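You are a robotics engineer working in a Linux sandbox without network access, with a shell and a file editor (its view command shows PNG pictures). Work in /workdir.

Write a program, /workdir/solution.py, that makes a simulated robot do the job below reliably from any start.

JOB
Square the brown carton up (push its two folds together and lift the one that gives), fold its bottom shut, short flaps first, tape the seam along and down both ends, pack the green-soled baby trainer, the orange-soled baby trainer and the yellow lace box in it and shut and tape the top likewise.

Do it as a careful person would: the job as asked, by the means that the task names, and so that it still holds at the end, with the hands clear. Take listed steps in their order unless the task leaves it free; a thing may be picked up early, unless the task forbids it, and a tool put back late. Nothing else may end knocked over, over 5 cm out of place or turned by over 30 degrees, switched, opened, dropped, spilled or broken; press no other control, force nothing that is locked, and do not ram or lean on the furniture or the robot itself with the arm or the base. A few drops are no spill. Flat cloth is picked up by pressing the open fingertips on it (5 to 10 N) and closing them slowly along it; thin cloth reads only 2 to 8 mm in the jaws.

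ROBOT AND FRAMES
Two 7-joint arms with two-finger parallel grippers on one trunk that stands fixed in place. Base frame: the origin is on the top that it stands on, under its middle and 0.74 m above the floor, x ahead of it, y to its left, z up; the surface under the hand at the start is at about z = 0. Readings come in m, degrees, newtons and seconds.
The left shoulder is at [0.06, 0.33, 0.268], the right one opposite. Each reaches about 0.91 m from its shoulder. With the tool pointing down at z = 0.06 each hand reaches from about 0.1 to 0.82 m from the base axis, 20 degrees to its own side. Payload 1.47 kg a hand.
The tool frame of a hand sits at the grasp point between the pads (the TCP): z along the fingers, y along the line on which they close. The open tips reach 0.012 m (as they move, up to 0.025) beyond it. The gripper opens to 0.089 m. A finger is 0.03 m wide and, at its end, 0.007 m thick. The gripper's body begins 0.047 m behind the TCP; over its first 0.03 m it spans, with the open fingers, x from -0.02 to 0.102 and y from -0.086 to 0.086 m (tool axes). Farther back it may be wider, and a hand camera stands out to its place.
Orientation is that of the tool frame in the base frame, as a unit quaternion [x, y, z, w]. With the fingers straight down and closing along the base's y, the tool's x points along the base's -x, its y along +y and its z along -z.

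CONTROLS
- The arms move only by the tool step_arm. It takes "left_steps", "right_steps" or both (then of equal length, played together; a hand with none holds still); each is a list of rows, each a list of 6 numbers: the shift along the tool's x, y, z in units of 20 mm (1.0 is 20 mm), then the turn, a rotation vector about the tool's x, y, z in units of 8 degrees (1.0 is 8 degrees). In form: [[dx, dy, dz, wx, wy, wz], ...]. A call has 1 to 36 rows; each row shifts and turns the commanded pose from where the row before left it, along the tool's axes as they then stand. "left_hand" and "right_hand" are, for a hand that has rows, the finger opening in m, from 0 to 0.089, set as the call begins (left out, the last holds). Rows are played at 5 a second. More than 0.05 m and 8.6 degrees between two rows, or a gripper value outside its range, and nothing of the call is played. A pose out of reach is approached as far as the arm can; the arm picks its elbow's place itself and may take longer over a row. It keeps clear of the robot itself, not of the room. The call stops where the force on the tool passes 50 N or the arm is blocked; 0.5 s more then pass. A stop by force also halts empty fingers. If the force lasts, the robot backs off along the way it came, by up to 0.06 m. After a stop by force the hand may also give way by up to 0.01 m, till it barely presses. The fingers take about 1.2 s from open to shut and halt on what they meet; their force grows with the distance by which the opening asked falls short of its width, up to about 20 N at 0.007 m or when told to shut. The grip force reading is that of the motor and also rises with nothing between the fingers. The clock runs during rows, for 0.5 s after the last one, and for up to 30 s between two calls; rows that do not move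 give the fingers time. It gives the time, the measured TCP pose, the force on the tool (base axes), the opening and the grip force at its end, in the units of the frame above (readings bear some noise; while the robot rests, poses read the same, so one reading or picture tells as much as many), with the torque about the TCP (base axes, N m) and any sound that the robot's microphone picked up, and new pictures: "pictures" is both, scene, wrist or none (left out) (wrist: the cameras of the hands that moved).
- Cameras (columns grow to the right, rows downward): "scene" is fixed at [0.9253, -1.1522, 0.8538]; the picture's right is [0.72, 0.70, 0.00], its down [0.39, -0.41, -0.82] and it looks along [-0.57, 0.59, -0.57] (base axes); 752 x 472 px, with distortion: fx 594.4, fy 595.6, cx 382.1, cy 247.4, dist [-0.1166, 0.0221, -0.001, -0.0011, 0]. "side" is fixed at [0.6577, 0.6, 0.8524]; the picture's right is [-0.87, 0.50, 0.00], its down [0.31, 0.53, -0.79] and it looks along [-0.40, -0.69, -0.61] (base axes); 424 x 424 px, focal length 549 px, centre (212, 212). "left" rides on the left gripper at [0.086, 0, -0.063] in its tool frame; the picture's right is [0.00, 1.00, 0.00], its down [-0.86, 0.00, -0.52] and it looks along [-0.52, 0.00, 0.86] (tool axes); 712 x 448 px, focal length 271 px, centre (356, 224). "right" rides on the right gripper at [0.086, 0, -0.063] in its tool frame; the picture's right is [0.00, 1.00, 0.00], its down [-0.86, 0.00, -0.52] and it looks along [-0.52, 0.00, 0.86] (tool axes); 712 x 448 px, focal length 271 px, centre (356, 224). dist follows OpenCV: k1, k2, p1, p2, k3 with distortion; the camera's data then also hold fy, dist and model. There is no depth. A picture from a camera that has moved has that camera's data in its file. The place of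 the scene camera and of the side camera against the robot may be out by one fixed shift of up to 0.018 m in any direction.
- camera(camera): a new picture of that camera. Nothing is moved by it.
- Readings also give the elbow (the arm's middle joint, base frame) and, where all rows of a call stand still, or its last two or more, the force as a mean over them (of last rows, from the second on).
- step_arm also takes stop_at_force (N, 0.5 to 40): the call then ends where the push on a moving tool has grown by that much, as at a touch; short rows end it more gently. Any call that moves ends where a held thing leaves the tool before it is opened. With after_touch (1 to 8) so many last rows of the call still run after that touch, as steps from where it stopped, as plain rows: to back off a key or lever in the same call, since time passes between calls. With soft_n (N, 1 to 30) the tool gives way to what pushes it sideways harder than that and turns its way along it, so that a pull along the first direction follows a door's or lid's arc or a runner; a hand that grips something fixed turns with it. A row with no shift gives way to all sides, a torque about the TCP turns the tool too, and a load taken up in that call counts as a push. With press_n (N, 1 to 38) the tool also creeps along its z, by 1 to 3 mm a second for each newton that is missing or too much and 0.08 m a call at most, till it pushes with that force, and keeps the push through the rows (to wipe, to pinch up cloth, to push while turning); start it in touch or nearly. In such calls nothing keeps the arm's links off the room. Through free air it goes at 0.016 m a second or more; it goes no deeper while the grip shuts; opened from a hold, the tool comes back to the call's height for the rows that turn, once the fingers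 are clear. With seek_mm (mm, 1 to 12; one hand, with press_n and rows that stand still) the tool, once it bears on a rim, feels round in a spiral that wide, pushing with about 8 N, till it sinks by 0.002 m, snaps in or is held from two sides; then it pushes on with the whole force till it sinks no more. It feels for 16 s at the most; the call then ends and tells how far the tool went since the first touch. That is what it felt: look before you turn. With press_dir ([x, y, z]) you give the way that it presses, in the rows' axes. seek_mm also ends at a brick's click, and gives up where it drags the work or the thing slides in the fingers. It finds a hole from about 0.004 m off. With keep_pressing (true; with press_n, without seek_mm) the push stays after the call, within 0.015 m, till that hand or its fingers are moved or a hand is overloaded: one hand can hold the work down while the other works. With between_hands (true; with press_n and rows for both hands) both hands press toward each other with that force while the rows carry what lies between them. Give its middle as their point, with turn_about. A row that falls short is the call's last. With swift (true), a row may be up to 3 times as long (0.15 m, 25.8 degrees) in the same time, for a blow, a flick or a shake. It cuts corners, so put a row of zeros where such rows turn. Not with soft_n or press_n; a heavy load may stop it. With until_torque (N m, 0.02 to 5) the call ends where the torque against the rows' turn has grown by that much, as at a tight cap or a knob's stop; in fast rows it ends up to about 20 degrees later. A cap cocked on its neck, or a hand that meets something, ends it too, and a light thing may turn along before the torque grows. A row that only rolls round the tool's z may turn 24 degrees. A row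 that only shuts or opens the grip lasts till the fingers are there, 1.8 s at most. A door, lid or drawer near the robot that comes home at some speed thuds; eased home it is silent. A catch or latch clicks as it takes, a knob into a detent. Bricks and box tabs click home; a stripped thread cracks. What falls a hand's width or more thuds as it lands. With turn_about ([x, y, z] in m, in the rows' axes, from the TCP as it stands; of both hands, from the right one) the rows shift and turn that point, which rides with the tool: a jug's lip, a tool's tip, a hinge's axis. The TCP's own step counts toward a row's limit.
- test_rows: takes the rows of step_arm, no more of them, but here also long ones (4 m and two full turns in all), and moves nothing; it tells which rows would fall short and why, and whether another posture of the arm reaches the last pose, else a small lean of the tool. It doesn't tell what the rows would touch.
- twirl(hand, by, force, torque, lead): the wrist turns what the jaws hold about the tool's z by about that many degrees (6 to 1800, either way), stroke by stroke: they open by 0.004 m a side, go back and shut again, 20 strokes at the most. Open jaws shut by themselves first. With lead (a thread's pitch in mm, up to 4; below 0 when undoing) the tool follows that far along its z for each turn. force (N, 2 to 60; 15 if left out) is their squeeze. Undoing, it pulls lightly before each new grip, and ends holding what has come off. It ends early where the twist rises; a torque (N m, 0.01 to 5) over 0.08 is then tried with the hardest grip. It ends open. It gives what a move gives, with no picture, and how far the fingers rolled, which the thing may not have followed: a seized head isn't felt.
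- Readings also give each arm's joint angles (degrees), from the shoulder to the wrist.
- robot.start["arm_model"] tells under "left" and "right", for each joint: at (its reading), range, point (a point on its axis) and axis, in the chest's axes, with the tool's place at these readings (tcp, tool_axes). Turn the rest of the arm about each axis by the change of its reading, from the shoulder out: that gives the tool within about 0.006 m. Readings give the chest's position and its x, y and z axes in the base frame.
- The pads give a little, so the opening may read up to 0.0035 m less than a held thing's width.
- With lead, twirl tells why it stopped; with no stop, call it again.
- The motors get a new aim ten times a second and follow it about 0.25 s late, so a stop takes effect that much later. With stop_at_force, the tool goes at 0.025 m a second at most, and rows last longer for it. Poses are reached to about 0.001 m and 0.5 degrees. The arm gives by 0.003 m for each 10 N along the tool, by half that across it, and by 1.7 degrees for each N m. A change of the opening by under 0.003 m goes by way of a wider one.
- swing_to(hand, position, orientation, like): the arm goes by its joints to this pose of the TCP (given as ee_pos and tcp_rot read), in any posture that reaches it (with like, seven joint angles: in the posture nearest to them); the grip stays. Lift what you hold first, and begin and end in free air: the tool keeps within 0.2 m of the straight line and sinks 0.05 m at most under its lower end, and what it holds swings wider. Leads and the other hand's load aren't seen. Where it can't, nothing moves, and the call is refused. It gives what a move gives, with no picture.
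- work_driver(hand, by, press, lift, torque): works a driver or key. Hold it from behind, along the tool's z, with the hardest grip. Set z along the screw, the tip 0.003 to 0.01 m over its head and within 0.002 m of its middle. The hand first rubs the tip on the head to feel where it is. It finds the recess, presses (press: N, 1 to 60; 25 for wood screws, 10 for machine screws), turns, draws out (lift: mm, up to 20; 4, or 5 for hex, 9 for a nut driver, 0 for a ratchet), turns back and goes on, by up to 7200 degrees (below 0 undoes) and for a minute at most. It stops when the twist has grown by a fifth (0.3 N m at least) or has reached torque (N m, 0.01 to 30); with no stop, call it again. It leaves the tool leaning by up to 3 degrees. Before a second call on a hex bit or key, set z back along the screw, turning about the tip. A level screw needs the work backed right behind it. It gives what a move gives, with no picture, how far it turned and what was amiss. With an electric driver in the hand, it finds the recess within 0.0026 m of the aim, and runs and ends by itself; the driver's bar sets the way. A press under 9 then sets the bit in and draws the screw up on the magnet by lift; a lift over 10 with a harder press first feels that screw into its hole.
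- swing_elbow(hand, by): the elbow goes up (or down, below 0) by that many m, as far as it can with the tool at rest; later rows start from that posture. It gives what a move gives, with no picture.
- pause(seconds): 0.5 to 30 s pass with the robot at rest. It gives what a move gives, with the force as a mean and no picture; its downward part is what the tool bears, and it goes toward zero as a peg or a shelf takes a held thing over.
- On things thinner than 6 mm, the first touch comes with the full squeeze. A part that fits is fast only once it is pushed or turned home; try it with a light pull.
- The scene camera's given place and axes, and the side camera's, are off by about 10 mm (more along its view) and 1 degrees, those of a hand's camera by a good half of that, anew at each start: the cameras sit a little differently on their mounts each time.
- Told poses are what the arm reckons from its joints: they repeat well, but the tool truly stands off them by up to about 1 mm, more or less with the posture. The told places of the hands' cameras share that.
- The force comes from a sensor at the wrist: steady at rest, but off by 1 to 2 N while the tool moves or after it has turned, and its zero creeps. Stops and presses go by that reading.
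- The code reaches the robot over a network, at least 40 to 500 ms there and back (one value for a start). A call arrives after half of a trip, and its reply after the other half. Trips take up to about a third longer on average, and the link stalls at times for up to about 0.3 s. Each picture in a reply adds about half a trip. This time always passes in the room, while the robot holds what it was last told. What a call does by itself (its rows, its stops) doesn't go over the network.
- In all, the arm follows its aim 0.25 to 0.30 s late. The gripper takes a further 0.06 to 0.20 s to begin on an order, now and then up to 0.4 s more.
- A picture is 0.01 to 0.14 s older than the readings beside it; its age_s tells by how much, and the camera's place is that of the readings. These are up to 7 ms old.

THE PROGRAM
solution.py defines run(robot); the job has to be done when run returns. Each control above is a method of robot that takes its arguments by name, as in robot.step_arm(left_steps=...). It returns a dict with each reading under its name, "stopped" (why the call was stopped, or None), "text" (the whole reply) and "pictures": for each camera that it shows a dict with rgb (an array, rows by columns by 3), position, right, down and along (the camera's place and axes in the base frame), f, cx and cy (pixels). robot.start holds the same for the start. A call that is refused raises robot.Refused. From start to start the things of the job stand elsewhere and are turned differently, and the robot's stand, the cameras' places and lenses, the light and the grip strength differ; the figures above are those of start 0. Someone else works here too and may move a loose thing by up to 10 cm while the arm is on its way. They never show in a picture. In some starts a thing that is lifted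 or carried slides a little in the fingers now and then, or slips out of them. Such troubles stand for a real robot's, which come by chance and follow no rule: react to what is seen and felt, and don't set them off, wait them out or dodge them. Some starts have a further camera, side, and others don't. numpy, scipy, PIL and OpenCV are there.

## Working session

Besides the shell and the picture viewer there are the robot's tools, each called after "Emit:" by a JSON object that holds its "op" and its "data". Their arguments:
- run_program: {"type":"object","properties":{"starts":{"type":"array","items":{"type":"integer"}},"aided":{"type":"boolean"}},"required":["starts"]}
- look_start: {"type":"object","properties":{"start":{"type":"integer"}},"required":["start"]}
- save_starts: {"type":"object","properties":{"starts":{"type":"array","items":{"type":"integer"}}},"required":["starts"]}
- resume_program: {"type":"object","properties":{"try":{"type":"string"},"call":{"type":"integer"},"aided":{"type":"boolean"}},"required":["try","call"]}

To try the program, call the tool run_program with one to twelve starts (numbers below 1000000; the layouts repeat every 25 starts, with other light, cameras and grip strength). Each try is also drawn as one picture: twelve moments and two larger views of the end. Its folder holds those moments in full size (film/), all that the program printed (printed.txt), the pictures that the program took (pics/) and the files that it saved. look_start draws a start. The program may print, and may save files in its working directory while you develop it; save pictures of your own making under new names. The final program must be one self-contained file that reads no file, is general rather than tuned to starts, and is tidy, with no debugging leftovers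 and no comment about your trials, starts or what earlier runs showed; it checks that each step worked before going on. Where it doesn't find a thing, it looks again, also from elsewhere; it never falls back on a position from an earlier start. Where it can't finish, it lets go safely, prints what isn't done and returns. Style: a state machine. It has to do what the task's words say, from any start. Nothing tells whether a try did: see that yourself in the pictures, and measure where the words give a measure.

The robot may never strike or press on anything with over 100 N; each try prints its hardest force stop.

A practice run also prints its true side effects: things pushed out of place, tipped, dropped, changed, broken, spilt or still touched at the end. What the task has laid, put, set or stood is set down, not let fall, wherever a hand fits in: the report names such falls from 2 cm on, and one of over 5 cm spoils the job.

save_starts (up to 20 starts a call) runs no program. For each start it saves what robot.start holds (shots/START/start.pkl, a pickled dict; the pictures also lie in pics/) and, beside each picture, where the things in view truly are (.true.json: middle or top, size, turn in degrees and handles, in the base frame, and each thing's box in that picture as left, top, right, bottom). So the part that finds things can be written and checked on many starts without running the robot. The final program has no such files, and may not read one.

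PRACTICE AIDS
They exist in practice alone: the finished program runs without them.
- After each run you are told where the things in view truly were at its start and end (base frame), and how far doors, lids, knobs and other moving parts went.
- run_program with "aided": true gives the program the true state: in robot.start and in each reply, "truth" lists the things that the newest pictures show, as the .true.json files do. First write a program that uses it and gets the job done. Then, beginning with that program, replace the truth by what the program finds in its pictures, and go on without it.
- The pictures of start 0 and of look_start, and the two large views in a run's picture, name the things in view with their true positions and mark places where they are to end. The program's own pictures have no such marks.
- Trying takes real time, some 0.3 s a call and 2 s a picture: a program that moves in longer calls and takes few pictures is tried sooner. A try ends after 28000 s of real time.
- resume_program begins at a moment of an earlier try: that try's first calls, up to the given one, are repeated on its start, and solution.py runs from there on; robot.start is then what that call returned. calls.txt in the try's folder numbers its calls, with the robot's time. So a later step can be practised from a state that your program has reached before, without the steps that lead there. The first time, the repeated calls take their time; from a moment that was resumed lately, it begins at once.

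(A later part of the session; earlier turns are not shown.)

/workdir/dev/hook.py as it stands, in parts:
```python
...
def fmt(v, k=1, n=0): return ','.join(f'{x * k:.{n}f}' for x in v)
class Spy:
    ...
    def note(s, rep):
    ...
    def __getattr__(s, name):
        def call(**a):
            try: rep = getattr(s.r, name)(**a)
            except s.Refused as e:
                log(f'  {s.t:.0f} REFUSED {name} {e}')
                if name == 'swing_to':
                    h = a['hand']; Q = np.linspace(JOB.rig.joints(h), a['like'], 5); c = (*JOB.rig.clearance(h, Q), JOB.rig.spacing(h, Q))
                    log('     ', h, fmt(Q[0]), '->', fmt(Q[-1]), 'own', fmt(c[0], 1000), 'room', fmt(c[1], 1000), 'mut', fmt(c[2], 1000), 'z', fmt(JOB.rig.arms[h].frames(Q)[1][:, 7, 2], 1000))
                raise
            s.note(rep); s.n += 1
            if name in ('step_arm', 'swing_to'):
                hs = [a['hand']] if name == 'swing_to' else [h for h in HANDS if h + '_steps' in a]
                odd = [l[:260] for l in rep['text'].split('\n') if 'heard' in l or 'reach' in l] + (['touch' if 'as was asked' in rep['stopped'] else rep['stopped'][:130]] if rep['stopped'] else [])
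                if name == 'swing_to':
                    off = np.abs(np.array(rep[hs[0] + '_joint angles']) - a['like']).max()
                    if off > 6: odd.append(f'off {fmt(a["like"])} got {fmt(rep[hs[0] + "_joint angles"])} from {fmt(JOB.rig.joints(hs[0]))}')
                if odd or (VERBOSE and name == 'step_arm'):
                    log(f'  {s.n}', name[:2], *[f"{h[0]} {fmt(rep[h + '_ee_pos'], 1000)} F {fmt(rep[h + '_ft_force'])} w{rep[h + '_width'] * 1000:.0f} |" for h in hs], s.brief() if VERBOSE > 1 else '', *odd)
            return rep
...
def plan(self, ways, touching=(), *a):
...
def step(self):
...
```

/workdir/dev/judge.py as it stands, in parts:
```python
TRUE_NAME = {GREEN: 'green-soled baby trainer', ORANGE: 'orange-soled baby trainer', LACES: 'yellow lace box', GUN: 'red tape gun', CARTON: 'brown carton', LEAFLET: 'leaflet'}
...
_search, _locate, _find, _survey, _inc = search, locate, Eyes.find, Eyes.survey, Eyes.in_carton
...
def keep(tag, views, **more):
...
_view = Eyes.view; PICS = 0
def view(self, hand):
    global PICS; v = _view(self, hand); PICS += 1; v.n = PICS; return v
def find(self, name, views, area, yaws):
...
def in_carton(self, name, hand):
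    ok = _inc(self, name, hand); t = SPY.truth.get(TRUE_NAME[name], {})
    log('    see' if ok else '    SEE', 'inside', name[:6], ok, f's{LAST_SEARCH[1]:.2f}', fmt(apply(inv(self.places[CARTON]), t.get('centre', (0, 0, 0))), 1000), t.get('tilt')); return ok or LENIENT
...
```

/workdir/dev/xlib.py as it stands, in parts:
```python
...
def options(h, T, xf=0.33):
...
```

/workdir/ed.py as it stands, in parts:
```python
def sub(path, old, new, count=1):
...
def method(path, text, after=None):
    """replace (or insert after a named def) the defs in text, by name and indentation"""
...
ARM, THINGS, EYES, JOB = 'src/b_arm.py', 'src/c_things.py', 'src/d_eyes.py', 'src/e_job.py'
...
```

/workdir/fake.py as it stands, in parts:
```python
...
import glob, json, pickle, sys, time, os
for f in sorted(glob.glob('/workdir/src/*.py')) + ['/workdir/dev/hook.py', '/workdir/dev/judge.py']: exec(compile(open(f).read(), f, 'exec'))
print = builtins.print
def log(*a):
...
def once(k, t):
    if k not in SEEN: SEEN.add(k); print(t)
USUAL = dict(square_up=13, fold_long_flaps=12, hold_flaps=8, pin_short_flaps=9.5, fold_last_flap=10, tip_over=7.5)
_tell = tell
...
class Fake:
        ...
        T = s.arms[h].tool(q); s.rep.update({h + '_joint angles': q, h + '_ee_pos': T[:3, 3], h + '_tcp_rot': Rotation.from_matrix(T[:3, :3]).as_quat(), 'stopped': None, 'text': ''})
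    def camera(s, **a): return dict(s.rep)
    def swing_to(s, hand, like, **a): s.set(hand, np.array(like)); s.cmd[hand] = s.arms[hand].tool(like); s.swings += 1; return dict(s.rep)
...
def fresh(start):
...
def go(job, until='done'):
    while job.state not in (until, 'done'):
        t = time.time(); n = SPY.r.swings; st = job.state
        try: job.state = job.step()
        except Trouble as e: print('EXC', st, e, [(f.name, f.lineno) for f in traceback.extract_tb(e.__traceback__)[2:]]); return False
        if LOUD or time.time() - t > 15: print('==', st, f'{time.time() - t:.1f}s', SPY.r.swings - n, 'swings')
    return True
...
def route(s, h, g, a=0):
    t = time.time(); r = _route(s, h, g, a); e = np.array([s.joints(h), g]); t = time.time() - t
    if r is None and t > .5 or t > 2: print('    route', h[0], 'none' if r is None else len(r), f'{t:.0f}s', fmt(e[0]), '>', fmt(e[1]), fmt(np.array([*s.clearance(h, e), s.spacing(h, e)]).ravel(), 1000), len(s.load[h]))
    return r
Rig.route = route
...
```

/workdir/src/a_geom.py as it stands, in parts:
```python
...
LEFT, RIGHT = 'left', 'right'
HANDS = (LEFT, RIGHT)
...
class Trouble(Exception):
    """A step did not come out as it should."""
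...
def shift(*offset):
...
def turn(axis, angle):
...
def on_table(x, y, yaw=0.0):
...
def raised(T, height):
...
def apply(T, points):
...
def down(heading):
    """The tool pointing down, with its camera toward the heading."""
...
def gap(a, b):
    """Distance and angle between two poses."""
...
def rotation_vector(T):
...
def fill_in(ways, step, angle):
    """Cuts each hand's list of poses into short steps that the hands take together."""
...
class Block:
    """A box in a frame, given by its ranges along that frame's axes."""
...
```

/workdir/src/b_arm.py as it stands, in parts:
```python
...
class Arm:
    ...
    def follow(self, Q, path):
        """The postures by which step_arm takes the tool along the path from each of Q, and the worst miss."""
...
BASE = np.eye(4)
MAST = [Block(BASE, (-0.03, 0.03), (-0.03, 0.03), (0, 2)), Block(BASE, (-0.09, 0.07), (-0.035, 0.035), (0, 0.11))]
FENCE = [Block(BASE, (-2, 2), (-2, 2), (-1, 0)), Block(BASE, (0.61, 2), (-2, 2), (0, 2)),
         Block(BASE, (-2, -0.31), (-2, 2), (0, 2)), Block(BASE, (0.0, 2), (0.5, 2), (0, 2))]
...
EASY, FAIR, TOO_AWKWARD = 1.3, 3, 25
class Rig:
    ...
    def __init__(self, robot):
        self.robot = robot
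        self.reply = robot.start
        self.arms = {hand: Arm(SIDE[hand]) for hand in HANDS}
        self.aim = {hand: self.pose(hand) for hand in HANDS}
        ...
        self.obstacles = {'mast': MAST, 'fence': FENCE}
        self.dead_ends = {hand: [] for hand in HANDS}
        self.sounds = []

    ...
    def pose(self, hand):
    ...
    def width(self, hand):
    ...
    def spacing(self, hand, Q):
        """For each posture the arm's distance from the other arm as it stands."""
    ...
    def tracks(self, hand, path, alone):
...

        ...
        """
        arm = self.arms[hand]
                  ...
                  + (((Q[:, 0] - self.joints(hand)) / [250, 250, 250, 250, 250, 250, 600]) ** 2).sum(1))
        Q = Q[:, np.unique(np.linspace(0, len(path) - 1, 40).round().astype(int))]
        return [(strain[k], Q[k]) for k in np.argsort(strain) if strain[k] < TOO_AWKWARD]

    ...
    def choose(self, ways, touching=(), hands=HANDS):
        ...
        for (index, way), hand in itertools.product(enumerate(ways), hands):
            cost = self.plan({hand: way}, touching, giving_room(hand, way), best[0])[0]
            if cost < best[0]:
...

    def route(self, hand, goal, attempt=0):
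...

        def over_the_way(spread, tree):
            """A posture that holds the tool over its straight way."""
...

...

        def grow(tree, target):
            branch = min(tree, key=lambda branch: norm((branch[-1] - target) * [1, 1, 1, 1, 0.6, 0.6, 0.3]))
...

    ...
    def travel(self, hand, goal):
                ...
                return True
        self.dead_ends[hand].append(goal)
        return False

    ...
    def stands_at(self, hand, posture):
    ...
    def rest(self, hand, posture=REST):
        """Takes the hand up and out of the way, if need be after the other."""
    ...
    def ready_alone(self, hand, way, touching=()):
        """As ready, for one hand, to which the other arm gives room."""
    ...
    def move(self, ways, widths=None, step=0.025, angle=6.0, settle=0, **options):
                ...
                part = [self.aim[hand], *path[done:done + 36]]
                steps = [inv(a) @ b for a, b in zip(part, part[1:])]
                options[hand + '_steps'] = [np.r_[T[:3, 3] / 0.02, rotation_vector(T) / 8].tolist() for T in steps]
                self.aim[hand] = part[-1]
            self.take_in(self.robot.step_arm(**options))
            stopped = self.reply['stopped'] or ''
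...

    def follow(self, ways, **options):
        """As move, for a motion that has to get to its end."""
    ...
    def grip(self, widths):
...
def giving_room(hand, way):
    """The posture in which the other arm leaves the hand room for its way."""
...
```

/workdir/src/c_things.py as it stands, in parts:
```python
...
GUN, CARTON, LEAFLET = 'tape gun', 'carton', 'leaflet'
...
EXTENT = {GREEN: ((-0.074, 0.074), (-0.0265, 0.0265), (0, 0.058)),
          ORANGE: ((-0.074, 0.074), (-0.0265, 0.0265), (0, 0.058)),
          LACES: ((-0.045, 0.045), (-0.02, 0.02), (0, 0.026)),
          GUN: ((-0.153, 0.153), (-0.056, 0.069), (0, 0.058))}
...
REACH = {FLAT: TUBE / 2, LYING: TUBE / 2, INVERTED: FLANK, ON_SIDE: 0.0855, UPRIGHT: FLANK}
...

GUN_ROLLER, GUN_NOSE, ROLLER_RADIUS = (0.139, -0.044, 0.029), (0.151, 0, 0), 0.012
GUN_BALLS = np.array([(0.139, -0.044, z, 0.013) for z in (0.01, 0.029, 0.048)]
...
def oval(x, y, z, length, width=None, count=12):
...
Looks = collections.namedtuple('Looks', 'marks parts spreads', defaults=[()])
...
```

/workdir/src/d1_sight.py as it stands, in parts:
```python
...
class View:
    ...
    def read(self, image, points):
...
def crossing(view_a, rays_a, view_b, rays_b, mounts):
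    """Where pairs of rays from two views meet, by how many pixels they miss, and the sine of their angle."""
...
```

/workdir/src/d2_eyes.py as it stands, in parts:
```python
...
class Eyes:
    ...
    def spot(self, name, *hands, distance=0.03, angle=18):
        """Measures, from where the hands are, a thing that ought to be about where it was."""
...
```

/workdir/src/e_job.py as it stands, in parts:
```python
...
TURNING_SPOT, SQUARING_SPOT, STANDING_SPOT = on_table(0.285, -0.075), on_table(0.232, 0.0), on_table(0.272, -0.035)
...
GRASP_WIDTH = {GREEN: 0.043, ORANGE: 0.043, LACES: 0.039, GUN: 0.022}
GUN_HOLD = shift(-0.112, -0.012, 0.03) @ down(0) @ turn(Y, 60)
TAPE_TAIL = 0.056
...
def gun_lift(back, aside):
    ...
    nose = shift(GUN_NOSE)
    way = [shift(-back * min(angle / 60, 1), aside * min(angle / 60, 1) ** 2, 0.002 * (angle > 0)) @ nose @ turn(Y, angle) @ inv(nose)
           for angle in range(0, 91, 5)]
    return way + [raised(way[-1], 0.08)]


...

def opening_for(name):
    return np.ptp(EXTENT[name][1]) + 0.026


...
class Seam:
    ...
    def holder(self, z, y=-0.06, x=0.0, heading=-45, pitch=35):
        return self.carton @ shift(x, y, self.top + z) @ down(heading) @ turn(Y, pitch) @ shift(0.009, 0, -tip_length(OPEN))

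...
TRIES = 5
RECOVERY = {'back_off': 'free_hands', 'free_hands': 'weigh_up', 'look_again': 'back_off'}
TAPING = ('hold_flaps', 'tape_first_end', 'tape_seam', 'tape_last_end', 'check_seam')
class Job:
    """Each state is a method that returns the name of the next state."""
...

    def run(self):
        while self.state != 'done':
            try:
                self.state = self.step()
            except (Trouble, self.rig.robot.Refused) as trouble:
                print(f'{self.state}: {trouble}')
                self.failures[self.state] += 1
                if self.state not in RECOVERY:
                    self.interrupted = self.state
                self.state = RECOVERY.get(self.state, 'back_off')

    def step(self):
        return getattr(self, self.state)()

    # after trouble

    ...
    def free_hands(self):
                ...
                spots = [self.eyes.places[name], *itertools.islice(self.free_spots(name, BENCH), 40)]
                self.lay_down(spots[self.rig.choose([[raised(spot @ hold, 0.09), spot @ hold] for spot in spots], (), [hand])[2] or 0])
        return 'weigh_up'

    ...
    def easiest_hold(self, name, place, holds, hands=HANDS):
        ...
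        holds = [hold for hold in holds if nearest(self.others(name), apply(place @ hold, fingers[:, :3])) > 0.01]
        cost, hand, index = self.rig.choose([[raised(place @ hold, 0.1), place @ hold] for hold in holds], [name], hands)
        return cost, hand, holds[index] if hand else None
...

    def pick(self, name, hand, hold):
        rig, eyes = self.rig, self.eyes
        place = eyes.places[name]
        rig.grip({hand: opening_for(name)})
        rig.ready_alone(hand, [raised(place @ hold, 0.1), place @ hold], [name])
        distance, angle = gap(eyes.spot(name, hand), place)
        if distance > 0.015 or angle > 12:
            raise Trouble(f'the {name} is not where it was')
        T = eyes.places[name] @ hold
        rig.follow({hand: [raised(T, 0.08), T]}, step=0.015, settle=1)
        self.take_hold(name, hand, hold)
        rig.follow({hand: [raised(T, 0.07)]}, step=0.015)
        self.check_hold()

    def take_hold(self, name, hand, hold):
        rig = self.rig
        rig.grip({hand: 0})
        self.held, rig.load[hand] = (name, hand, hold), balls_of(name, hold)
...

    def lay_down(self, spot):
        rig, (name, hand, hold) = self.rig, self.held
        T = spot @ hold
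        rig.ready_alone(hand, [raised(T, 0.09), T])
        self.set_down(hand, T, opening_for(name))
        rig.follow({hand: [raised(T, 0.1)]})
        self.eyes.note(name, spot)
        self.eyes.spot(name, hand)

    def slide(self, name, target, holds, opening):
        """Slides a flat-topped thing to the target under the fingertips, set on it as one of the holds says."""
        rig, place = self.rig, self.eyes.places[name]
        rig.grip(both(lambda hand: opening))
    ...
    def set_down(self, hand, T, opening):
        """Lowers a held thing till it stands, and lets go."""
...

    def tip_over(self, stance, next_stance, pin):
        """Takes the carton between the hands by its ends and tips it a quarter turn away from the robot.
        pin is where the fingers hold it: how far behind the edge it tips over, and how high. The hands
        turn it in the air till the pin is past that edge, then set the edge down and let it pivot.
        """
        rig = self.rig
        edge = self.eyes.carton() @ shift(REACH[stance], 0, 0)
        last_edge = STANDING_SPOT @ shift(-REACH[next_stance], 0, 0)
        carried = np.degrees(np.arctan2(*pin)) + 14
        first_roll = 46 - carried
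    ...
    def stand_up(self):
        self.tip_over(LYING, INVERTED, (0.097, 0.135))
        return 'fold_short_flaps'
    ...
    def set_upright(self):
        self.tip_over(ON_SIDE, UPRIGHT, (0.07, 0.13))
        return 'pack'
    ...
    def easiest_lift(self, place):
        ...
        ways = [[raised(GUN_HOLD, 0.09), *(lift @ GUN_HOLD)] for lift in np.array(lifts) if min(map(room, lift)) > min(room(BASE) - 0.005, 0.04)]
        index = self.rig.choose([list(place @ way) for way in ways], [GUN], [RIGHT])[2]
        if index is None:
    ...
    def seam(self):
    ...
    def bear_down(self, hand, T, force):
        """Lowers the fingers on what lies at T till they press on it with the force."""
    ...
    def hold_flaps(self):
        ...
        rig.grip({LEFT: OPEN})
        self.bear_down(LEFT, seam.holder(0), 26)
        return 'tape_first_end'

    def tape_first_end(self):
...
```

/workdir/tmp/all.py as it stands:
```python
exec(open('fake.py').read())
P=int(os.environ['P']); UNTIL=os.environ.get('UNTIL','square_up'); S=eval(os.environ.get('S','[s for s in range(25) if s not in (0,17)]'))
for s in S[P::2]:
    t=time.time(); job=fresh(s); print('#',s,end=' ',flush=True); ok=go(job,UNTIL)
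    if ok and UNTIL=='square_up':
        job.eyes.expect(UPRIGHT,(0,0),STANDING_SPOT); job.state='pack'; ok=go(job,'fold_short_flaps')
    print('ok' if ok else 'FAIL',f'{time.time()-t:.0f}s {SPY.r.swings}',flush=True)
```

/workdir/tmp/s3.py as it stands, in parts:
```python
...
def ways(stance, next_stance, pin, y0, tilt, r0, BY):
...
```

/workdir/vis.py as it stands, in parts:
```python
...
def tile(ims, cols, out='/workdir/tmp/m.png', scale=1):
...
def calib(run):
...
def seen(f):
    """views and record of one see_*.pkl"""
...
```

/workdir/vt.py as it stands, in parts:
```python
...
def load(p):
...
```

```bash
cd /workdir && python3 - <<'EOF'
exec(open('ed.py').read())
method(ARM, '''
    def choose(self, ways, touching=(), hands=HANDS, enough=EASY):
        """The first of the ways that one arm follows easily enough while the other gives room, or else
        the least awkward: (cost, hand, index)."""
        best = TOO_AWKWARD, None, None
        for (index, way), hand in itertools.product(enumerate(ways), hands):
            cost = self.plan({hand: way}, touching, giving_room(hand, way), 0.9 * best[0])[0]
            if cost < best[0]:
                best = cost, hand, index
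            if cost < enough:
                break
        return best

    def ready(self, ways, touching=()):
        """Brings each hand to the start of its way, in a posture that suits all of the way."""
        for _ in range(4):
            cost, tracks = self.plan(ways, touching)
            if cost > TOO_AWKWARD:
                break
            order = sorted(ways, key=lambda hand: -self.spacing(hand, tracks[hand][:1])[0])
            if len(ways) > 1 and self.route(order[0], tracks[order[0]][0]) is None:
                self.rest(order[1])
            if all(self.travel(hand, tracks[hand][0]) for hand in order):
                stuck = self.falling_short(ways)
                if not stuck:
                    return
            else:
                stuck = [hand for hand in order if not self.stands_at(hand, tracks[hand][0])]
            for hand in stuck[:1]:
                self.dead_ends[hand].append(tracks[hand][0])
        raise Trouble('the work is out of reach for the ' + ' and '.join(ways) + ' arm')

    def falling_short(self, ways):
        """The hands that, by the robot's own reckoning, would not get along their ways."""
        paths = fill_in(ways, 0.06, 16)
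        count = max(map(len, paths.values()))
        if count == 1:
            return []
        text = self.robot.test_rows(**{hand + '_steps': rows_along([path[k] for k in spread(count, 37)])
                                       for hand, path in paths.items()})['text']
        return [hand for hand in ways if hand + ' hand would fall short' in text]
''')
sub(ARM, """        self.dead_ends[hand].append(goal)
""", "")
sub(ARM, "self.dead_ends = {hand: [] for hand in HANDS}", "self.dead_ends = collections.defaultdict(list)")
sub(ARM, "Q = Q[:, np.unique(np.linspace(0, len(path) - 1, 40).round().astype(int))]", "Q = Q[:, spread(len(path), 40)]")
sub(ARM, """                steps = [inv(a) @ b for a, b in zip(part, part[1:])]
                options[hand + '_steps'] = [np.r_[T[:3, 3] / 0.02, rotation_vector(T) / 8].tolist() for T in steps]
                self.aim[hand] = part[-1]
""", """                options[hand + '_steps'], self.aim[hand] = rows_along(part), part[-1]
""")
method(ARM, '''
def rows_along(path):
    steps = [inv(a) @ b for a, b in zip(path, path[1:])]
    return [np.r_[T[:3, 3] / 0.02, rotation_vector(T) / 8].tolist() for T in steps]

def spread(count, most):
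    """At most so many indices, spread evenly from the first to the last of count."""
    return np.unique(np.linspace(0, count - 1, most).round().astype(int))
''', after='giving_room')
s=open(ARM).read()
a=s.index('        def over_the_way'); b=s.index('        def grow')
open(ARM,'w').write(s[:a]+s[a:b].replace('spread','scatter')+s[b:])
sub(JOB, "[GUN], [RIGHT])[2]", "[GUN], [RIGHT], FAIR)[2]")
sub(JOB, """    way = [shift(-back * min(angle / 60, 1), aside * min(angle / 60, 1) ** 2, 0.002 * (angle > 0)) @ nose @ turn(Y, angle) @ inv(nose)
           for angle in range(0, 91, 5)]
""", """    angles = np.arange(0, 91, 5)
    way = [shift(-back * share, aside * share ** 2, z) @ nose @ turn(Y, angle) @ inv(nose) for angle, share, z
           in zip(angles, np.minimum(angles / 45, 1), np.interp(angles, [0, 5, 60], [0, 0.002, 0.008]))]
""")
sub(JOB, "return self.carton @ shift(x, y, self.top + z) @ down(heading)", "return shift(apply(self.carton, (x, y, self.top + z))) @ down(heading)")
sub(JOB, """        last_edge = STANDING_SPOT @ shift(-REACH[next_stance], 0, 0)
""", """        last_edge = STANDING_SPOT @ inv(drift) @ shift(-REACH[next_stance], 0, 0)
""")
sub(JOB, "def tip_over(self, stance, next_stance, pin):", "def tip_over(self, stance, next_stance, pin, drift=BASE):")
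sub(JOB, """then set the edge down and let it pivot.
""", """then set the edge down and let it pivot.
        They allow for the drift that the carton has afterwards, as it settles and is worked on.
""")
sub(JOB, "(0.097, 0.135))", "(0.097, 0.135), on_table(0, 0, 4))")
sub(JOB, "(0.07, 0.13))", "(0.07, 0.13), on_table(0.008, 0, -3))")
method(JOB, '''
    def run(self):
        while self.state != 'done':
            state = self.state
            try:
                self.state = self.step()
            except (Trouble, self.rig.robot.Refused) as trouble:
                print(f'{state}: {trouble}')
                self.failures[state] += 1
                if state not in RECOVERY:
                    self.interrupted = state
                self.state = RECOVERY.get(state, 'back_off')
            if state not in RECOVERY and (self.state not in RECOVERY or self.failures[state] % 3 == 0):
                self.rig.dead_ends.clear()
''')
sub(JOB, "'free_hands': 'weigh_up', 'look_again'", "'free_hands': 'weigh_up', 'weigh_up': 'give_up', 'look_again'")
method(THINGS, '''
def gun_looks(held=False):
    """While it is held, the gun may also have turned about the line between the pads, and slid across them."""
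    marks = [('red', oval(0.035, 0.015, 0.056, 0.056)), ('orange', oval(0.035, 0.015, 0.054, 0.093)),
             ('red', oval(-0.09, -0.012, 0.04, 0.11, 0.008))]
    hub = oval(0.035, 0.015, 0.055, 0.073, count=24)
    handle = np.array([(x, -0.012 + y, 0.029 + z) for x in (-0.152, -0.026) for y, z, _ in oval(0, 0, 0, 0.024, 0.036)])

    def parts(pivot=0.0, slide=0.0):
        slip = raised(shift(GUN_GRIP), slide) @ turn(Y, pivot) @ inv(shift(GUN_GRIP))
        return {'red': [apply(slip, hub), apply(slip, handle)]}

    return Looks(marks, parts, (10, 0.002) if held else ())
''')
sub(THINGS, "GUN_ROLLER, GUN_NOSE, ROLLER_RADIUS = (0.139, -0.044, 0.029), (0.151, 0, 0), 0.012", "GUN_GRIP, GUN_ROLLER, GUN_NOSE, ROLLER_RADIUS = (-0.112, -0.012, 0.03), (0.139, -0.044, 0.029), (0.151, 0, 0), 0.012")
sub(JOB, "GUN_HOLD = shift(-0.112, -0.012, 0.03)", "GUN_HOLD = shift(GUN_GRIP)")
sub('fake.py', "    def camera(s, **a)", "    def test_rows(s, **a): return dict(text='')\n    def camera(s, **a)")
sub('dev/hook.py', "            if name in ('step_arm', 'swing_to'):", "            if name == 'test_rows' and 'short' in rep['text']: log(f'  {s.n} TEST', rep['text'][:300])\n            if name in ('step_arm', 'swing_to'):")
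sub('dev/hook.py', "if off > 6:", "if off > 12:")
open('dev/judge.py','a').write('''
def in_hand_log(job, tag):
    if not job.held or not SPY.truth or 'NoView' in globals(): return
    name, hand, hold = job.held; v = job.eyes.view(hand); T = job.rig.pose(hand) @ inv(hold); t = SPY.fresh.get(TRUE_NAME[name])
    keep('h' + name, [v], name=name, T=T, hold=hold)
    e = apply(inv(T), t['centre']) - (0, 0, EXTENT[name][2][1] / 2) - (np.array([-.002, .005, 0]) if name == GUN else 0) if t else np.ones(3)
    log('    HELD' if norm(e) > .008 else '    held', name[:5], tag, fmt(e, 1000), f'w{job.rig.width(hand) * 1000:.1f}')
_check = Job.check_hold
def check_hold(self):
    tag = traceback.extract_stack()[-2].name
    if tag != 'take_hold' or self.held[0] == GUN: in_hand_log(self, tag)
    _check(self)
Job.check_hold = check_hold
_roll = Job.roll_on
def roll_on(self, *a): _roll(self, *a); in_hand_log(self, 'rolled')
Job.roll_on = roll_on
''')
sub('dev/judge.py', "    ok = _inc(self, name, hand);", "    ok = _inc(self, name, hand); keep('i' + name, [LAST_VIEW], name=name);")
sub('dev/judge.py', "global PICS; v = _view(self, hand);", "global PICS, LAST_VIEW; LAST_VIEW = v = _view(self, hand);")
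sub(JOB, """        self.bear_down(LEFT, seam.holder(0), 26)
""", """        self.bear_down(LEFT, seam.holder(0), 26)
        self.check_hold()
""")
EOF
UNTIL=done T=570 ./par tmp/all.py | cut -c1-170
```

```text
# 1     plan fold_long_flaps 12.4 mut 28 | l 23,-14,6,122,32,70,110 o/r 125,43 lim 39 | r 12,-46,18,140,-144,-67,-75 o/r 75,84 lim 27
    plan hold_flaps 8.5 mut 39 | l 12,19,87,98,149,-65,-145 o/r 101,31 lim 26 | r -2,-23,5,108,25,123,5 o/r 93,57 lim 49
ok 29s 145
# 3     route l none 6s -24,-29,6,164,41,80,-124 > 110,-26,16,158,-7,78,-50 83,95,38,39,405,274 0
    route l none 6s -24,-29,6,164,41,80,-124 > 152,-27,-25,157,-20,82,-35 83,99,38,37,405,274 0
    route l none 7s -24,-29,6,164,41,80,-124 > -28,27,155,157,-20,82,-35 83,92,38,47,405,274 0
    route l none 4s -24,-29,6,164,41,80,-124 > -82,28,-152,158,-2,77,-55 83,97,38,25,405,274 0
EXC clear_bench the work is out of reach for the left arm [('clear_bench', 217), ('set_aside', 317), ('pick', 243), ('ready_alone', 407), ('ready', 382)]
FAIL 38s 17
# 5     plan fold_long_flaps 12.4 mut 28 | l 23,-14,6,122,32,70,110 o/r 125,43 lim 39 | r 12,-46,18,140,-144,-67,-75 o/r 75,84 lim 27
    plan hold_flaps 8.5 mut 39 | l 12,19,87,98,149,-65,-145 o/r 101,31 lim 26 | r -17,-24,16,108,27,126,0 o/r 89,57 lim 50
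ok 22s 149
# 7     plan fold_long_flaps 12.4 mut 28 | l 23,-14,6,122,32,70,110 o/r 125,43 lim 39 | r 12,-46,18,140,-144,-67,-75 o/r 75,84 lim 27
    route l 3 3s -5,-44,0,132,0,92,-5 > 12,29,96,99,137,-70,-135 139,91,83,33,350,47 0
    plan hold_flaps 8.5 mut 39 | l 12,19,87,98,149,-65,-145 o/r 101,31 lim 26 | r -17,-24,16,108,27,126,0 o/r 89,54 lim 50
ok 50s 158
# 9     plan square_up 18.7 mut 134 | l 125,54,-103,147,-121,-67,-110 o/r 82,2 lim 19 | r 98,32,-101,151,-134,-61,140 o/r 97,46 lim 25
    plan fold_long_flaps 12.4 mut 28 | l 23,-14,6,122,32,70,110 o/r 125,43 lim 39 | r 12,-46,18,140,-144,-67,-75 o/r 75,84 lim 27
    route l 3 3s -5,-44,0,132,0,92,-5 > 12,29,96,99,137,-70,-135 139,91,83,33,350,47 0
    plan hold_flaps 8.5 mut 39 | l 12,19,87,98,149,-65,-145 o/r 101,31 lim 26 | r -2,-23,5,108,25,123,5 o/r 93,56 lim 49
ok 53s 158
# 11     plan fold_long_flaps 12.4 mut 28 | l 23,-14,6,122,32,70,110 o/r 125,43 lim 39 | r 12,-46,18,140,-144,-67,-75 o/r 75,84 lim 27
    plan hold_flaps 8.5 mut 39 | l 12,19,87,98,149,-65,-145 o/r 101,31 lim 26 | r -2,-23,5,108,25,123,5 o/r 93,32 lim 49
ok 39s 166
# 13     plan lay_down 12.4 mut 22 | r 62,25,26,105,-32,55,-75 o/r 153,31 lim 74
    plan fold_long_flaps 12.4 mut 28 | l 23,-14,6,122,32,70,110 o/r 125,43 lim 39 | r 12,-46,18,140,-144,-67,-75 o/r 75,84 lim 27
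    plan hold_flaps 8.5 mut 39 | l 12,19,87,98,149,-65,-145 o/r 101,31 lim 26 | r -2,-23,5,108,25,123,5 o/r 93,50 lim 49
ok 45s 159
# 15     plan fold_long_flaps 12.4 mut 28 | l 23,-14,6,122,32,70,110 o/r 125,43 lim 39 | r 12,-46,18,140,-144,-67,-75 o/r 75,84 lim 27
    route l 3 3s -5,-44,0,132,0,92,-5 > 12,29,96,99,137,-70,-135 139,91,83,33,350,47 0
    plan hold_flaps 8.5 mut 39 | l 12,19,87,98,149,-65,-145 o/r 101,31 lim 26 | r -2,-23,5,108,25,123,5 o/r 93,79 lim 49
ok 36s 154
# 18     plan fold_long_flaps 12.4 mut 28 | l 23,-14,6,122,32,70,110 o/r 125,43 lim 39 | r 12,-46,18,140,-144,-67,-75 o/r 75,84 lim 27
    route l 3 3s -5,-44,0,132,0,92,-5 > 12,29,96,99,137,-70,-135 139,91,83,33,350,47 0
    plan hold_flaps 9.0 mut 39 | l 12,19,87,98,149,-65,-145 o/r 101,31 lim 26 | r -2,-23,5,108,25,123,5 o/r 93,20 lim 49
ok 32s 153
# 20     route l none 7s -14,-20,11,161,27,82,-142 > 93,41,-83,129,9,84,150 76,143,68,76,414,328 4
== clear_bench 17.0s 6 swings
    route l none 5s -86,-40,95,129,8,85,150 > 95,-23,25,154,4,80,140 122,93,63,34,331,239 0
    route l none 6s -86,-40,95,129,8,85,150 > 143,-22,-22,154,-9,80,155 122,93,63,33,331,239 0
    route l none 6s -86,-40,95,129,8,85,150 > -107,30,-133,154,13,81,130 122,93,63,24,331,239 0
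    plan pick 4.5 mut 239 | l -37,22,158,154,-9,80,155 o/r 65,33 lim 17
    route l none 8s -86,-40,95,129,8,85,150 > -37,22,158,154,-9,80,155 122,65,63,33,331,239 0
EXC clear_bench the work is out of reach for the left arm [('clear_bench', 217), ('set_aside', 317), ('pick', 243), ('ready_alone', 407), ('ready', 382)]
FAIL 48s 23
# 22     route l none 9s 32,-18,6,152,-36,60,-26 > 93,-28,26,158,6,81,15 108,89,57,25,341,248 0
    route l none 9s 32,-18,6,152,-36,60,-26 > 145,-28,-26,158,-11,82,35 108,97,57,27,341,248 0
    route l none 9s 32,-18,6,152,-36,60,-26 > -35,28,154,158,-11,82,35 108,89,57,27,341,248 0
    route l none 7s 32,-18,6,152,-36,60,-26 > -87,28,-154,158,6,81,15 108,97,57,25,341,248 0
EXC clear_bench the work is out of reach for the left arm [('clear_bench', 217), ('set_aside', 317), ('pick', 243), ('ready_alone', 407), ('ready', 382)]
FAIL 57s 18
# 24     plan fold_long_flaps 12.4 mut 28 | l 23,-14,6,122,32,70,110 o/r 125,43 lim 39 | r 12,-46,18,140,-144,-67,-75 o/r 75,84 lim 27
    plan hold_flaps 8.5 mut 39 | l 12,19,87,98,149,-65,-145 o/r 101,31 lim 26 | r -17,-24,16,108,27,126,0 o/r 89,52 lim 50
ok 27s 148
# 2     route l none 8s 135,-12,-115,43,12,124,0 > 118,-20,25,158,-9,85,140 92,82,28,38,456,349 0
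    route l none 9s 135,-12,-115,43,12,124,0 > -76,24,-141,158,-5,84,135 92,82,28,38,456,349 0
    plan pick 8.5 mut 339 | l -164,-30,-54,156,-27,95,165 o/r 82,38 lim 10
    route l none 8s 135,-12,-115,43,12,124,0 > -164,-30,-54,156,-27,95,165 92,82,28,38,456,339 0
    plan pick 12.8 mut 243 | l 110,22,38,140,159,-73,-15 o/r 82,18 lim 16
    route l none 6s 135,-12,-115,43,12,124,0 > 110,22,38,140,159,-73,-15 92,82,28,38,456,297 0
EXC clear_bench the work is out of reach for the left arm [('clear_bench', 217), ('set_aside', 317), ('pick', 243), ('ready_alone', 407), ('ready', 382)]
FAIL 60s 23
# 4     plan pick 5.0 mut 281 | l 128,-35,-7,164,-8,80,-5 o/r 69,26 lim 11
    route l 4 2s 135,-12,-115,43,12,124,0 > 128,-35,-7,164,-8,80,-5 92,75,28,30,456,281 0
    route l none 4s 128,-30,-8,167,-9,73,-5 > 11,11,1,126,44,45,70 76,146,21,27,282,418 4
    route l none 4s 128,-30,-8,167,-9,73,-5 > 66,21,-58,124,61,57,60 76,149,21,27,282,426 4
    route l none 4s 128,-30,-8,167,-9,73,-5 > -102,-35,105,123,72,70,55 76,139,21,27,282,380 4
    route l none 4s 128,-30,-8,167,-9,73,-5 > 79,91,-103,123,108,121,55 76,96,21,27,282,231 4
EXC clear_bench the work is out of reach for the left arm [('clear_bench', 217), ('set_aside', 318), ('lay_down', 323), ('ready_alone', 407), ('ready', 382)]
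FAIL 35s 26
# 6     route r none 6s -5,-44,0,132,0,92,-5 > -11,-45,108,117,14,42,-135 139,153,156,41,452,51 0
    plan pick 5.4 mut 50 | r 160,33,-61,117,-7,41,-120 o/r 153,23 lim 15
    route r none 6s -5,-44,0,132,0,92,-5 > 160,33,-61,117,-7,41,-120 139,153,156,23,452,51 0
    plan pick 11.3 mut 50 | r -36,-81,86,76,-122,-73,20 o/r 87,31 lim 22
    route r 4 2s -5,-44,0,132,0,92,-5 > -36,-81,86,76,-122,-73,20 139,87,156,79,452,51 0
   !! pick:250 r own 91 room 45 mut 17 lim 24 q -35,-83,88,77,-121,-71,21
    route r none 5s -35,-83,88,77,-121,-71,21 > 23,23,48,130,-0,5,120 91,138,63,67,18,91 4
    route r none 5s -35,-83,88,77,-121,-71,21 > 54,17,20,127,45,10,85 91,146,63,67,18,91 4
    route r none 5s -35,-83,88,77,-121,-71,21 > 101,18,-29,123,69,21,70 91,150,63,40,18,91 4
    plan lay_down 4.5 mut 91 | r -79,-18,151,123,69,21,70 o/r 150,31 lim 16
    route r none 4s -35,-83,88,77,-121,-71,21 > -79,-18,151,123,69,21,70 91,150,63,40,18,91 4
EXC clear_bench the work is out of reach for the right arm [('clear_bench', 217), ('set_aside', 318), ('lay_down', 323), ('ready_alone', 407), ('ready', 382)]
FAIL 62s 24
# 8 == clear_bench 18.7s 8 swings
    plan fold_long_flaps 12.4 mut 28 | l 23,-14,6,122,32,70,110 o/r 125,43 lim 39 | r 12,-46,18,140,-144,-67,-75 o/r 75,84 lim 27
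    plan hold_flaps 8.5 mut 39 | l 12,19,87,98,149,-65,-145 o/r 101,31 lim 26 | r -17,-24,16,108,27,126,0 o/r 89,52 lim 50
ok 43s 155
# 10     plan fold_long_flaps 12.4 mut 28 | l 23,-14,6,122,32,70,110 o/r 125,43 lim 39 | r 12,-46,18,140,-144,-67,-75 o/r 75,84 lim 27
    plan hold_flaps 8.5 mut 39 | l 12,19,87,98,149,-65,-145 o/r 101,31 lim 26 | r -17,-24,16,108,27,126,0 o/r 89,57 lim 50
ok 37s 156
# 12     route r none 6s -5,-44,0,132,0,92,-5 > 10,-47,95,134,26,35,30 139,108,153,29,452,77 0
    plan pick 10.7 mut 76 | r -20,-55,105,100,-152,-49,-155 o/r 126,26 lim 20
    route r none 6s -20,-57,107,101,-150,-46,-155 > 15,28,52,128,-16,7,-50 131,140,33,55,77,101 4
    route r none 6s -20,-57,107,101,-150,-46,-155 > 2,41,65,123,-57,17,-20 131,143,33,55,77,101 4
    route r none 6s -20,-57,107,101,-150,-46,-155 > 36,20,35,127,29,9,-85 131,146,33,55,77,101 4
    route r none 5s -20,-57,107,101,-150,-46,-155 > 92,18,-22,122,66,21,-110 131,151,33,55,77,101 4
EXC clear_bench the work is out of reach for the right arm [('clear_bench', 217), ('set_aside', 318), ('lay_down', 323), ('ready_alone', 407), ('ready', 382)]
FAIL 45s 27
# 14     plan fold_long_flaps 12.4 mut 28 | l 23,-14,6,122,32,70,110 o/r 125,43 lim 39 | r 12,-46,18,140,-144,-67,-75 o/r 75,84 lim 27
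    plan hold_flaps 8.5 mut 39 | l 12,19,87,98,149,-65,-145 o/r 101,31 lim 26 | r -17,-24,16,108,27,126,0 o/r 89,57 lim 50
ok 31s 147
# 16     route l none 7s 18,12,-13,120,-6,94,150 > 113,-27,22,158,-6,76,125 139,91,41,35,418,317 0
    route l none 5s 18,12,-13,120,-6,94,150 > 155,-26,-19,157,-20,80,140 139,98,41,38,418,317 0
    route l none 5s 18,12,-13,120,-6,94,150 > -67,27,-158,158,-6,76,125 139,97,41,35,418,317 0
    plan pick 4.7 mut 317 | l -12,29,148,157,-24,83,145 o/r 64,58 lim 19
    route l none 6s 18,12,-13,120,-6,94,150 > -12,29,148,157,-24,83,145 139,70,41,65,418,317 0
EXC clear_bench the work is out of reach for the left arm [('clear_bench', 217), ('set_aside', 317), ('pick', 243), ('ready_alone', 407), ('ready', 382)]
FAIL 35s 19
# 19     plan fold_long_flaps 12.4 mut 28 | l 23,-14,6,122,32,70,110 o/r 125,43 lim 39 | r 12,-46,18,140,-144,-67,-75 o/r 75,84 lim 27
    route l 3 3s -5,-44,0,132,0,92,-5 > 12,29,96,99,137,-70,-135 139,91,83,33,350,47 0
    plan hold_flaps 8.5 mut 39 | l 12,19,87,98,149,-65,-145 o/r 101,31 lim 26 | r -17,-24,16,108,27,126,0 o/r 89,57 lim 50
ok 40s 148
# 21     plan fold_long_flaps 12.4 mut 28 | l 23,-14,6,122,32,70,110 o/r 125,43 lim 39 | r 12,-46,18,140,-144,-67,-75 o/r 75,84 lim 27
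    plan hold_flaps 8.5 mut 39 | l 12,19,87,98,149,-65,-145 o/r 101,31 lim 26 | r -17,-24,16,108,27,126,0 o/r 89,57 lim 50
ok 29s 152
# 23     route l none 6s -25,-20,8,154,36,62,-129 > 106,-25,22,157,-11,74,120 105,92,20,28,413,279 0
    route l none 6s -25,-20,8,154,36,62,-129 > 150,-25,-22,156,-25,79,135 105,100,20,28,413,279 0
    route l none 6s -25,-20,8,154,36,62,-129 > -86,28,-147,158,-6,73,115 105,98,20,23,413,279 0
    route l 4 4s -25,-20,8,154,36,62,-129 > -30,25,158,156,-25,79,135 105,95,20,28,413,279 0
    route l none 8s -30,20,156,158,-26,72,136 > 49,45,23,86,-40,22,0 89,153,40,55,358,152 4
    route l none 7s -30,20,156,158,-26,72,136 > 73,42,-6,88,7,17,-30 89,153,40,55,358,110 4
    route l none 6s -30,20,156,158,-26,72,136 > 21,81,85,82,-103,61,15 89,153,40,55,358,152 4
    plan lay_down 4.7 mut 72 | l 95,48,-34,85,47,24,-55 o/r 153,13 lim 61
    route l none 8s -30,20,156,158,-26,72,136 > 95,48,-34,85,47,24,-55 89,153,40,17,358,81 4
EXC clear_bench the work is out of reach for the left arm [('clear_bench', 217), ('set_aside', 318), ('lay_down', 323), ('ready_alone', 407), ('ready', 382)]
FAIL 61s 27
```

```bash
cd /workdir && python3 - <<'EOF'
exec(open('vis.py').read())
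for run in ('034_start11','034_start15','057_start3','057_start7','034_start0'):
    vs,pairs,M,G=calib(run)
    P=np.vstack([p[(np.abs(miss)<.7)&(sine>.12)] for p,miss,sine in (crossing(*pair,M) for pair in pairs)])
    P=P[(P[:,1]>.42)&(P[:,1]<1.5)&(P[:,2]>-.68)&(P[:,2]<.4)&(abs(P[:,0])<.8)]
    print(run,len(P),[fmt(p,100) for p in P[np.argsort(P[:,1])[:7]]])
ims=[cv2.resize(cv2.imread(f)[:,:,::-1],(564,354)) for f in ('shots/11/pics/000_scene.png','shots/13/pics/000_scene.png','shots/3/pics/000_scene.png',sorted(glob.glob('runs/034_start11/pics/*left.png'))[1])]
tile(ims,2)
EOF
```

```text
034_start11 24 ['23,42,-4', '22,50,2', '22,50,-1', '22,50,-8', '22,50,-8', '22,50,-14', '22,50,-8']
034_start15 15 ['16,46,-64', '36,48,0', '19,49,-0', '21,56,-5', '21,56,-5', '22,59,-7', '22,59,-7']
057_start3 5 ['22,60,-12', '22,60,-12', '30,78,-27', '33,80,-27', '33,80,-27']
057_start7 10 ['22,60,-12', '22,60,-12', '22,60,-8', '22,60,-8', '22,60,-10', '45,72,-16', '46,74,-18']
034_start0 2 ['40,57,-6', '36,59,-11']
```

View /workdir/tmp/m.png

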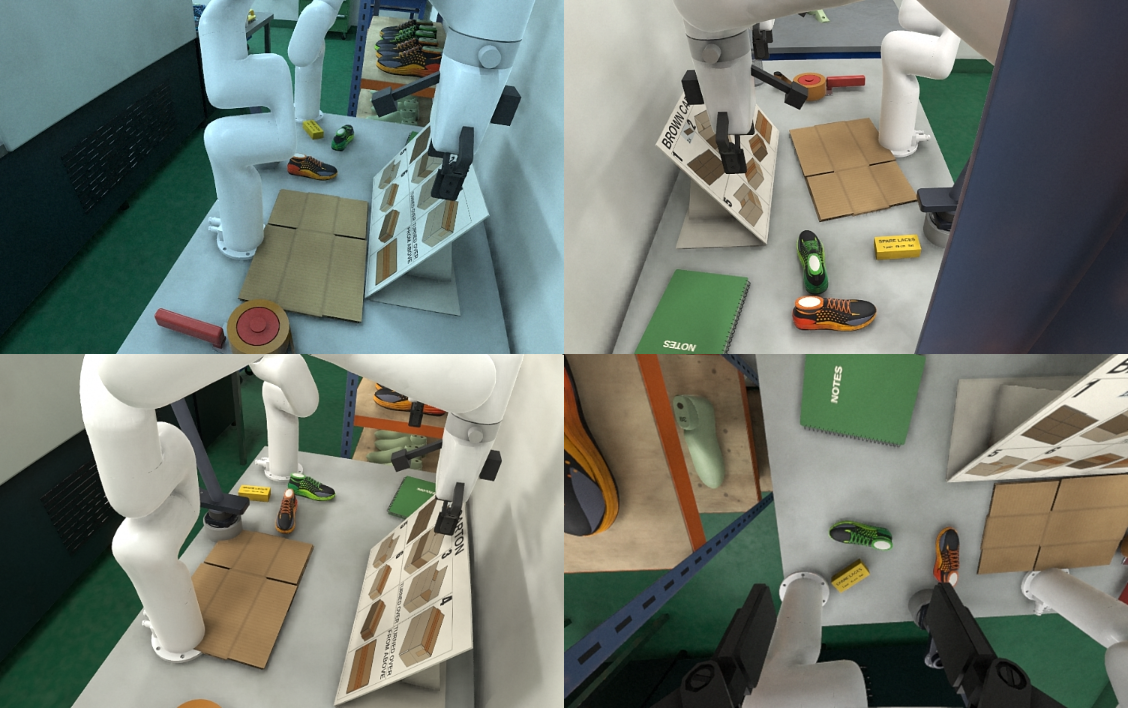

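```bash
cd /workdir && python3 - <<'EOF'
exec(open('ed.py').read())
s=open(ARM).read(); a=s.index('FENCE = ['); b=s.index('REST = ')
open(ARM,'w').write(s[:a]+'''FENCE = [Block(BASE, (-2, 2), (-2, 2), (-1, 0)), Block(BASE, (0.61, 2), (-2, 2), (0, 2)), Block(BASE, (-2, -0.31), (-2, 2), (0, 2)),
         Block(BASE, (0.18, 2), (0.5, 2), (0, 2)), Block(BASE, (-2, 2), (0.48, 2), (0, 0.2)),
         Block(BASE, (-2, 2), (-2, -0.86), (0, 0.2)), Block(BASE, (0.46, 2), (-2, -0.59), (0, 0.16))]
'''+s[b:])
sub('fake.py', "if r is None and t > .5 or t > 2: print(", "if r is None and t > .5 or t > 5: once((id(s), JOB.state), ' '.join(map(str, (")
sub('fake.py', ", 1000), len(s.load[h]))\n", ", 1000), len(s.load[h])))))\n")
sub('fake.py', "fold_long_flaps=12, hold_flaps=8", "fold_long_flaps=13, hold_flaps=10")
sub('tmp/all.py', "{SPY.r.swings}',flush=True)", "{SPY.r.swings}',flush=True,end=' ')")
EOF
S="[3,2,20,4,22,6,16,12,23,9]" T=570 ./par tmp/all.py | cut -c1-200
```

```text
# 3     route l 6 6s 135,-12,-115,43,12,124,0 > 101,-19,31,156,-13,82,135 92,89,28,51,456,292 0
== clear_bench 18.3s 13 swings
ok 34s 59 # 20     route l none 10s -14,-20,11,161,27,82,-142 > 93,41,-83,129,9,84,150 76,143,68,76,414,328 4
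== clear_bench 20.3s 6 swings
ok 39s 59 # 22     route l none 6s 92,-24,28,160,6,74,16 > 65,40,3,90,-28,19,-115 81,153,27,79,339,117 4
EXC clear_bench the work is out of reach for the left arm [('clear_bench', 217), ('set_aside', 318), ('lay_down', 323), ('ready_alone', 408), ('ready', 383)]
FAIL 41s 23 # 16 ok 23s 51 # 23 ok 15s 54 # 2     route l none 7s 117,-15,26,159,-10,79,143 > 66,6,-32,134,-5,87,150 83,136,46,47,353,318 4
== clear_bench 31.5s 7 swings
ok 38s 50 # 4     route r none 6s -5,-44,0,132,0,92,-5 > -9,-44,108,118,13,41,-135 139,152,156,44,452,61 0
    plan pick 4.3 mut 60 | r 157,28,-56,118,-15,42,-115 o/r 153,18 lim 18
    plan pick 10.5 mut 60 | r -34,-79,88,77,-124,-72,20 o/r 90,31 lim 23
    plan pick 12.0 mut 60 | r 143,64,-70,74,-150,-62,35 o/r 105,31 lim 25
EXC clear_bench the work is out of reach for the right arm [('clear_bench', 217), ('set_aside', 317), ('pick', 243), ('ready_alone', 408), ('ready', 383)]
FAIL 40s 19 # 6     route r none 6s -5,-44,0,132,0,92,-5 > -11,-45,108,117,14,42,-135 139,153,156,41,452,51 0
    plan pick 5.4 mut 50 | r 160,33,-61,117,-7,41,-120 o/r 153,23 lim 15
    plan pick 11.3 mut 50 | r -36,-81,86,76,-122,-73,20 o/r 87,31 lim 22
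   !! pick:250 r own 91 room 45 mut 17 lim 24 q -35,-83,88,77,-121,-71,21
    plan lay_down 4.5 mut 91 | r -79,-18,151,123,69,21,70 o/r 150,31 lim 16
EXC clear_bench the work is out of reach for the right arm [('clear_bench', 217), ('set_aside', 318), ('lay_down', 323), ('ready_alone', 408), ('ready', 383)]
FAIL 67s 24 # 12     route r none 6s -5,-44,0,132,0,92,-5 > 10,-47,95,134,26,35,30 139,108,153,29,452,77 0
    plan pick 10.7 mut 76 | r -20,-55,105,100,-152,-49,-155 o/r 126,26 lim 20
EXC clear_bench the work is out of reach for the right arm [('clear_bench', 217), ('set_aside', 318), ('lay_down', 323), ('ready_alone', 408), ('ready', 383)]
FAIL 51s 26 # 9 ok 19s 57 
```

```bash
cd /workdir && python3 - <<'EOF'
exec(open('ed.py').read())
method(JOB, '''
def approach(T):
    """The way down to T. Into the bay between the arms' bases it leads from the front."""
    above, (x, y) = raised(T, 0.1), T[:2, 3]
    entry = [shift(0.22 - x, np.clip(y, -0.14, 0.14) - y, 0.02) @ above] if x < 0.15 and abs(y) < 0.3 else []
    return [*entry, above, T]
''', after='opening_for')
sub(JOB, "self.rig.choose([[raised(place @ hold, 0.1), place @ hold] for hold in holds], [name], hands)", "self.rig.choose([approach(place @ hold) for hold in holds], [name], hands)")
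method(JOB, '''
    def pick(self, name, hand, hold):
        rig, eyes = self.rig, self.eyes
        place = eyes.places[name]
        way = approach(place @ hold)
        rig.grip({hand: opening_for(name)})
        rig.ready_alone(hand, way, [name])
        rig.follow({hand: way[:-1]})
        distance, angle = gap(eyes.spot(name, hand), place)
        if distance > 0.015 or angle > 12:
            raise Trouble(f'the {name} is not where it was')
        T = eyes.places[name] @ hold
        rig.follow({hand: [raised(T, 0.08), T]}, step=0.015, settle=1)
        self.take_hold(name, hand, hold)
        rig.follow({hand: way[-2::-1]}, step=0.015)
        self.check_hold()
''')
EOF
S="[3,2,20,4,22,6,16,12,23,9]" T=570 ./par tmp/all.py | cut -c1-200
```

```text
# 3 ok 25s 50 # 20 == clear_bench 16.8s 5 swings
ok 32s 50 # 22     plan pick 6.4 mut 36 | r -3,70,95,110,-56,81,-155 o/r 153,32 lim 20
== clear_bench 17.8s 9 swings
ok 27s 54 # 16 == clear_bench 26.9s 4 swings
ok 37s 49 # 23 ok 20s 53 # 2     plan pick 7.2 mut 249 | l 113,-36,-23,166,-56,82,120 o/r 64,14 lim 14
== clear_bench 34.0s 4 swings
ok 41s 48 # 4     plan pick 5.7 mut 39 | r -9,69,96,119,-61,72,-120 o/r 143,20 lim 49
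== clear_bench 21.0s 7 swings
ok 29s 54 # 6     plan pick 5.4 mut 38 | r -10,63,93,120,-57,67,-120 o/r 142,24 lim 54
   !! pick:259 r own 142 room 24 mut 17 lim 55 q -10,63,93,120,-57,67,-120
== clear_bench 26.2s 7 swings
ok 40s 53 # 12 ok 19s 54 # 9 ok 11s 53 
```

```bash
cd /workdir && python3 - <<'EOF'
exec(open('ed.py').read())
method(JOB, '''
    def lay_down(self, spot):
        rig, (name, hand, hold) = self.rig, self.held
        way = approach(spot @ hold)
        rig.ready_alone(hand, way)
        rig.follow({hand: way[:-1]})
        self.set_down(hand, way[-1], opening_for(name))
        self.eyes.note(name, spot)
        rig.follow({hand: way[-2:-1]})
        self.eyes.spot(name, hand)
        rig.follow({hand: way[:1]})
''')
sub(JOB, "self.rig.choose([[raised(spot @ hold, 0.09), spot @ hold] for spot in spots], (), [hand])", "self.rig.choose([approach(spot @ hold) for spot in spots], (), [hand])")
sub('fake.py', "time.time() - t > 15", "time.time() - t > 40")
EOF
S="[1,13]" UNTIL=done ./par tmp/all.py | cut -c1-200
./mk judge t
```

```text
# 1 ok 29s 142 # 13     plan lay_down 17.9 mut 339 | l 107,40,-107,149,61,45,135 o/r 112,-3 lim 31
ok 40s 148 
```

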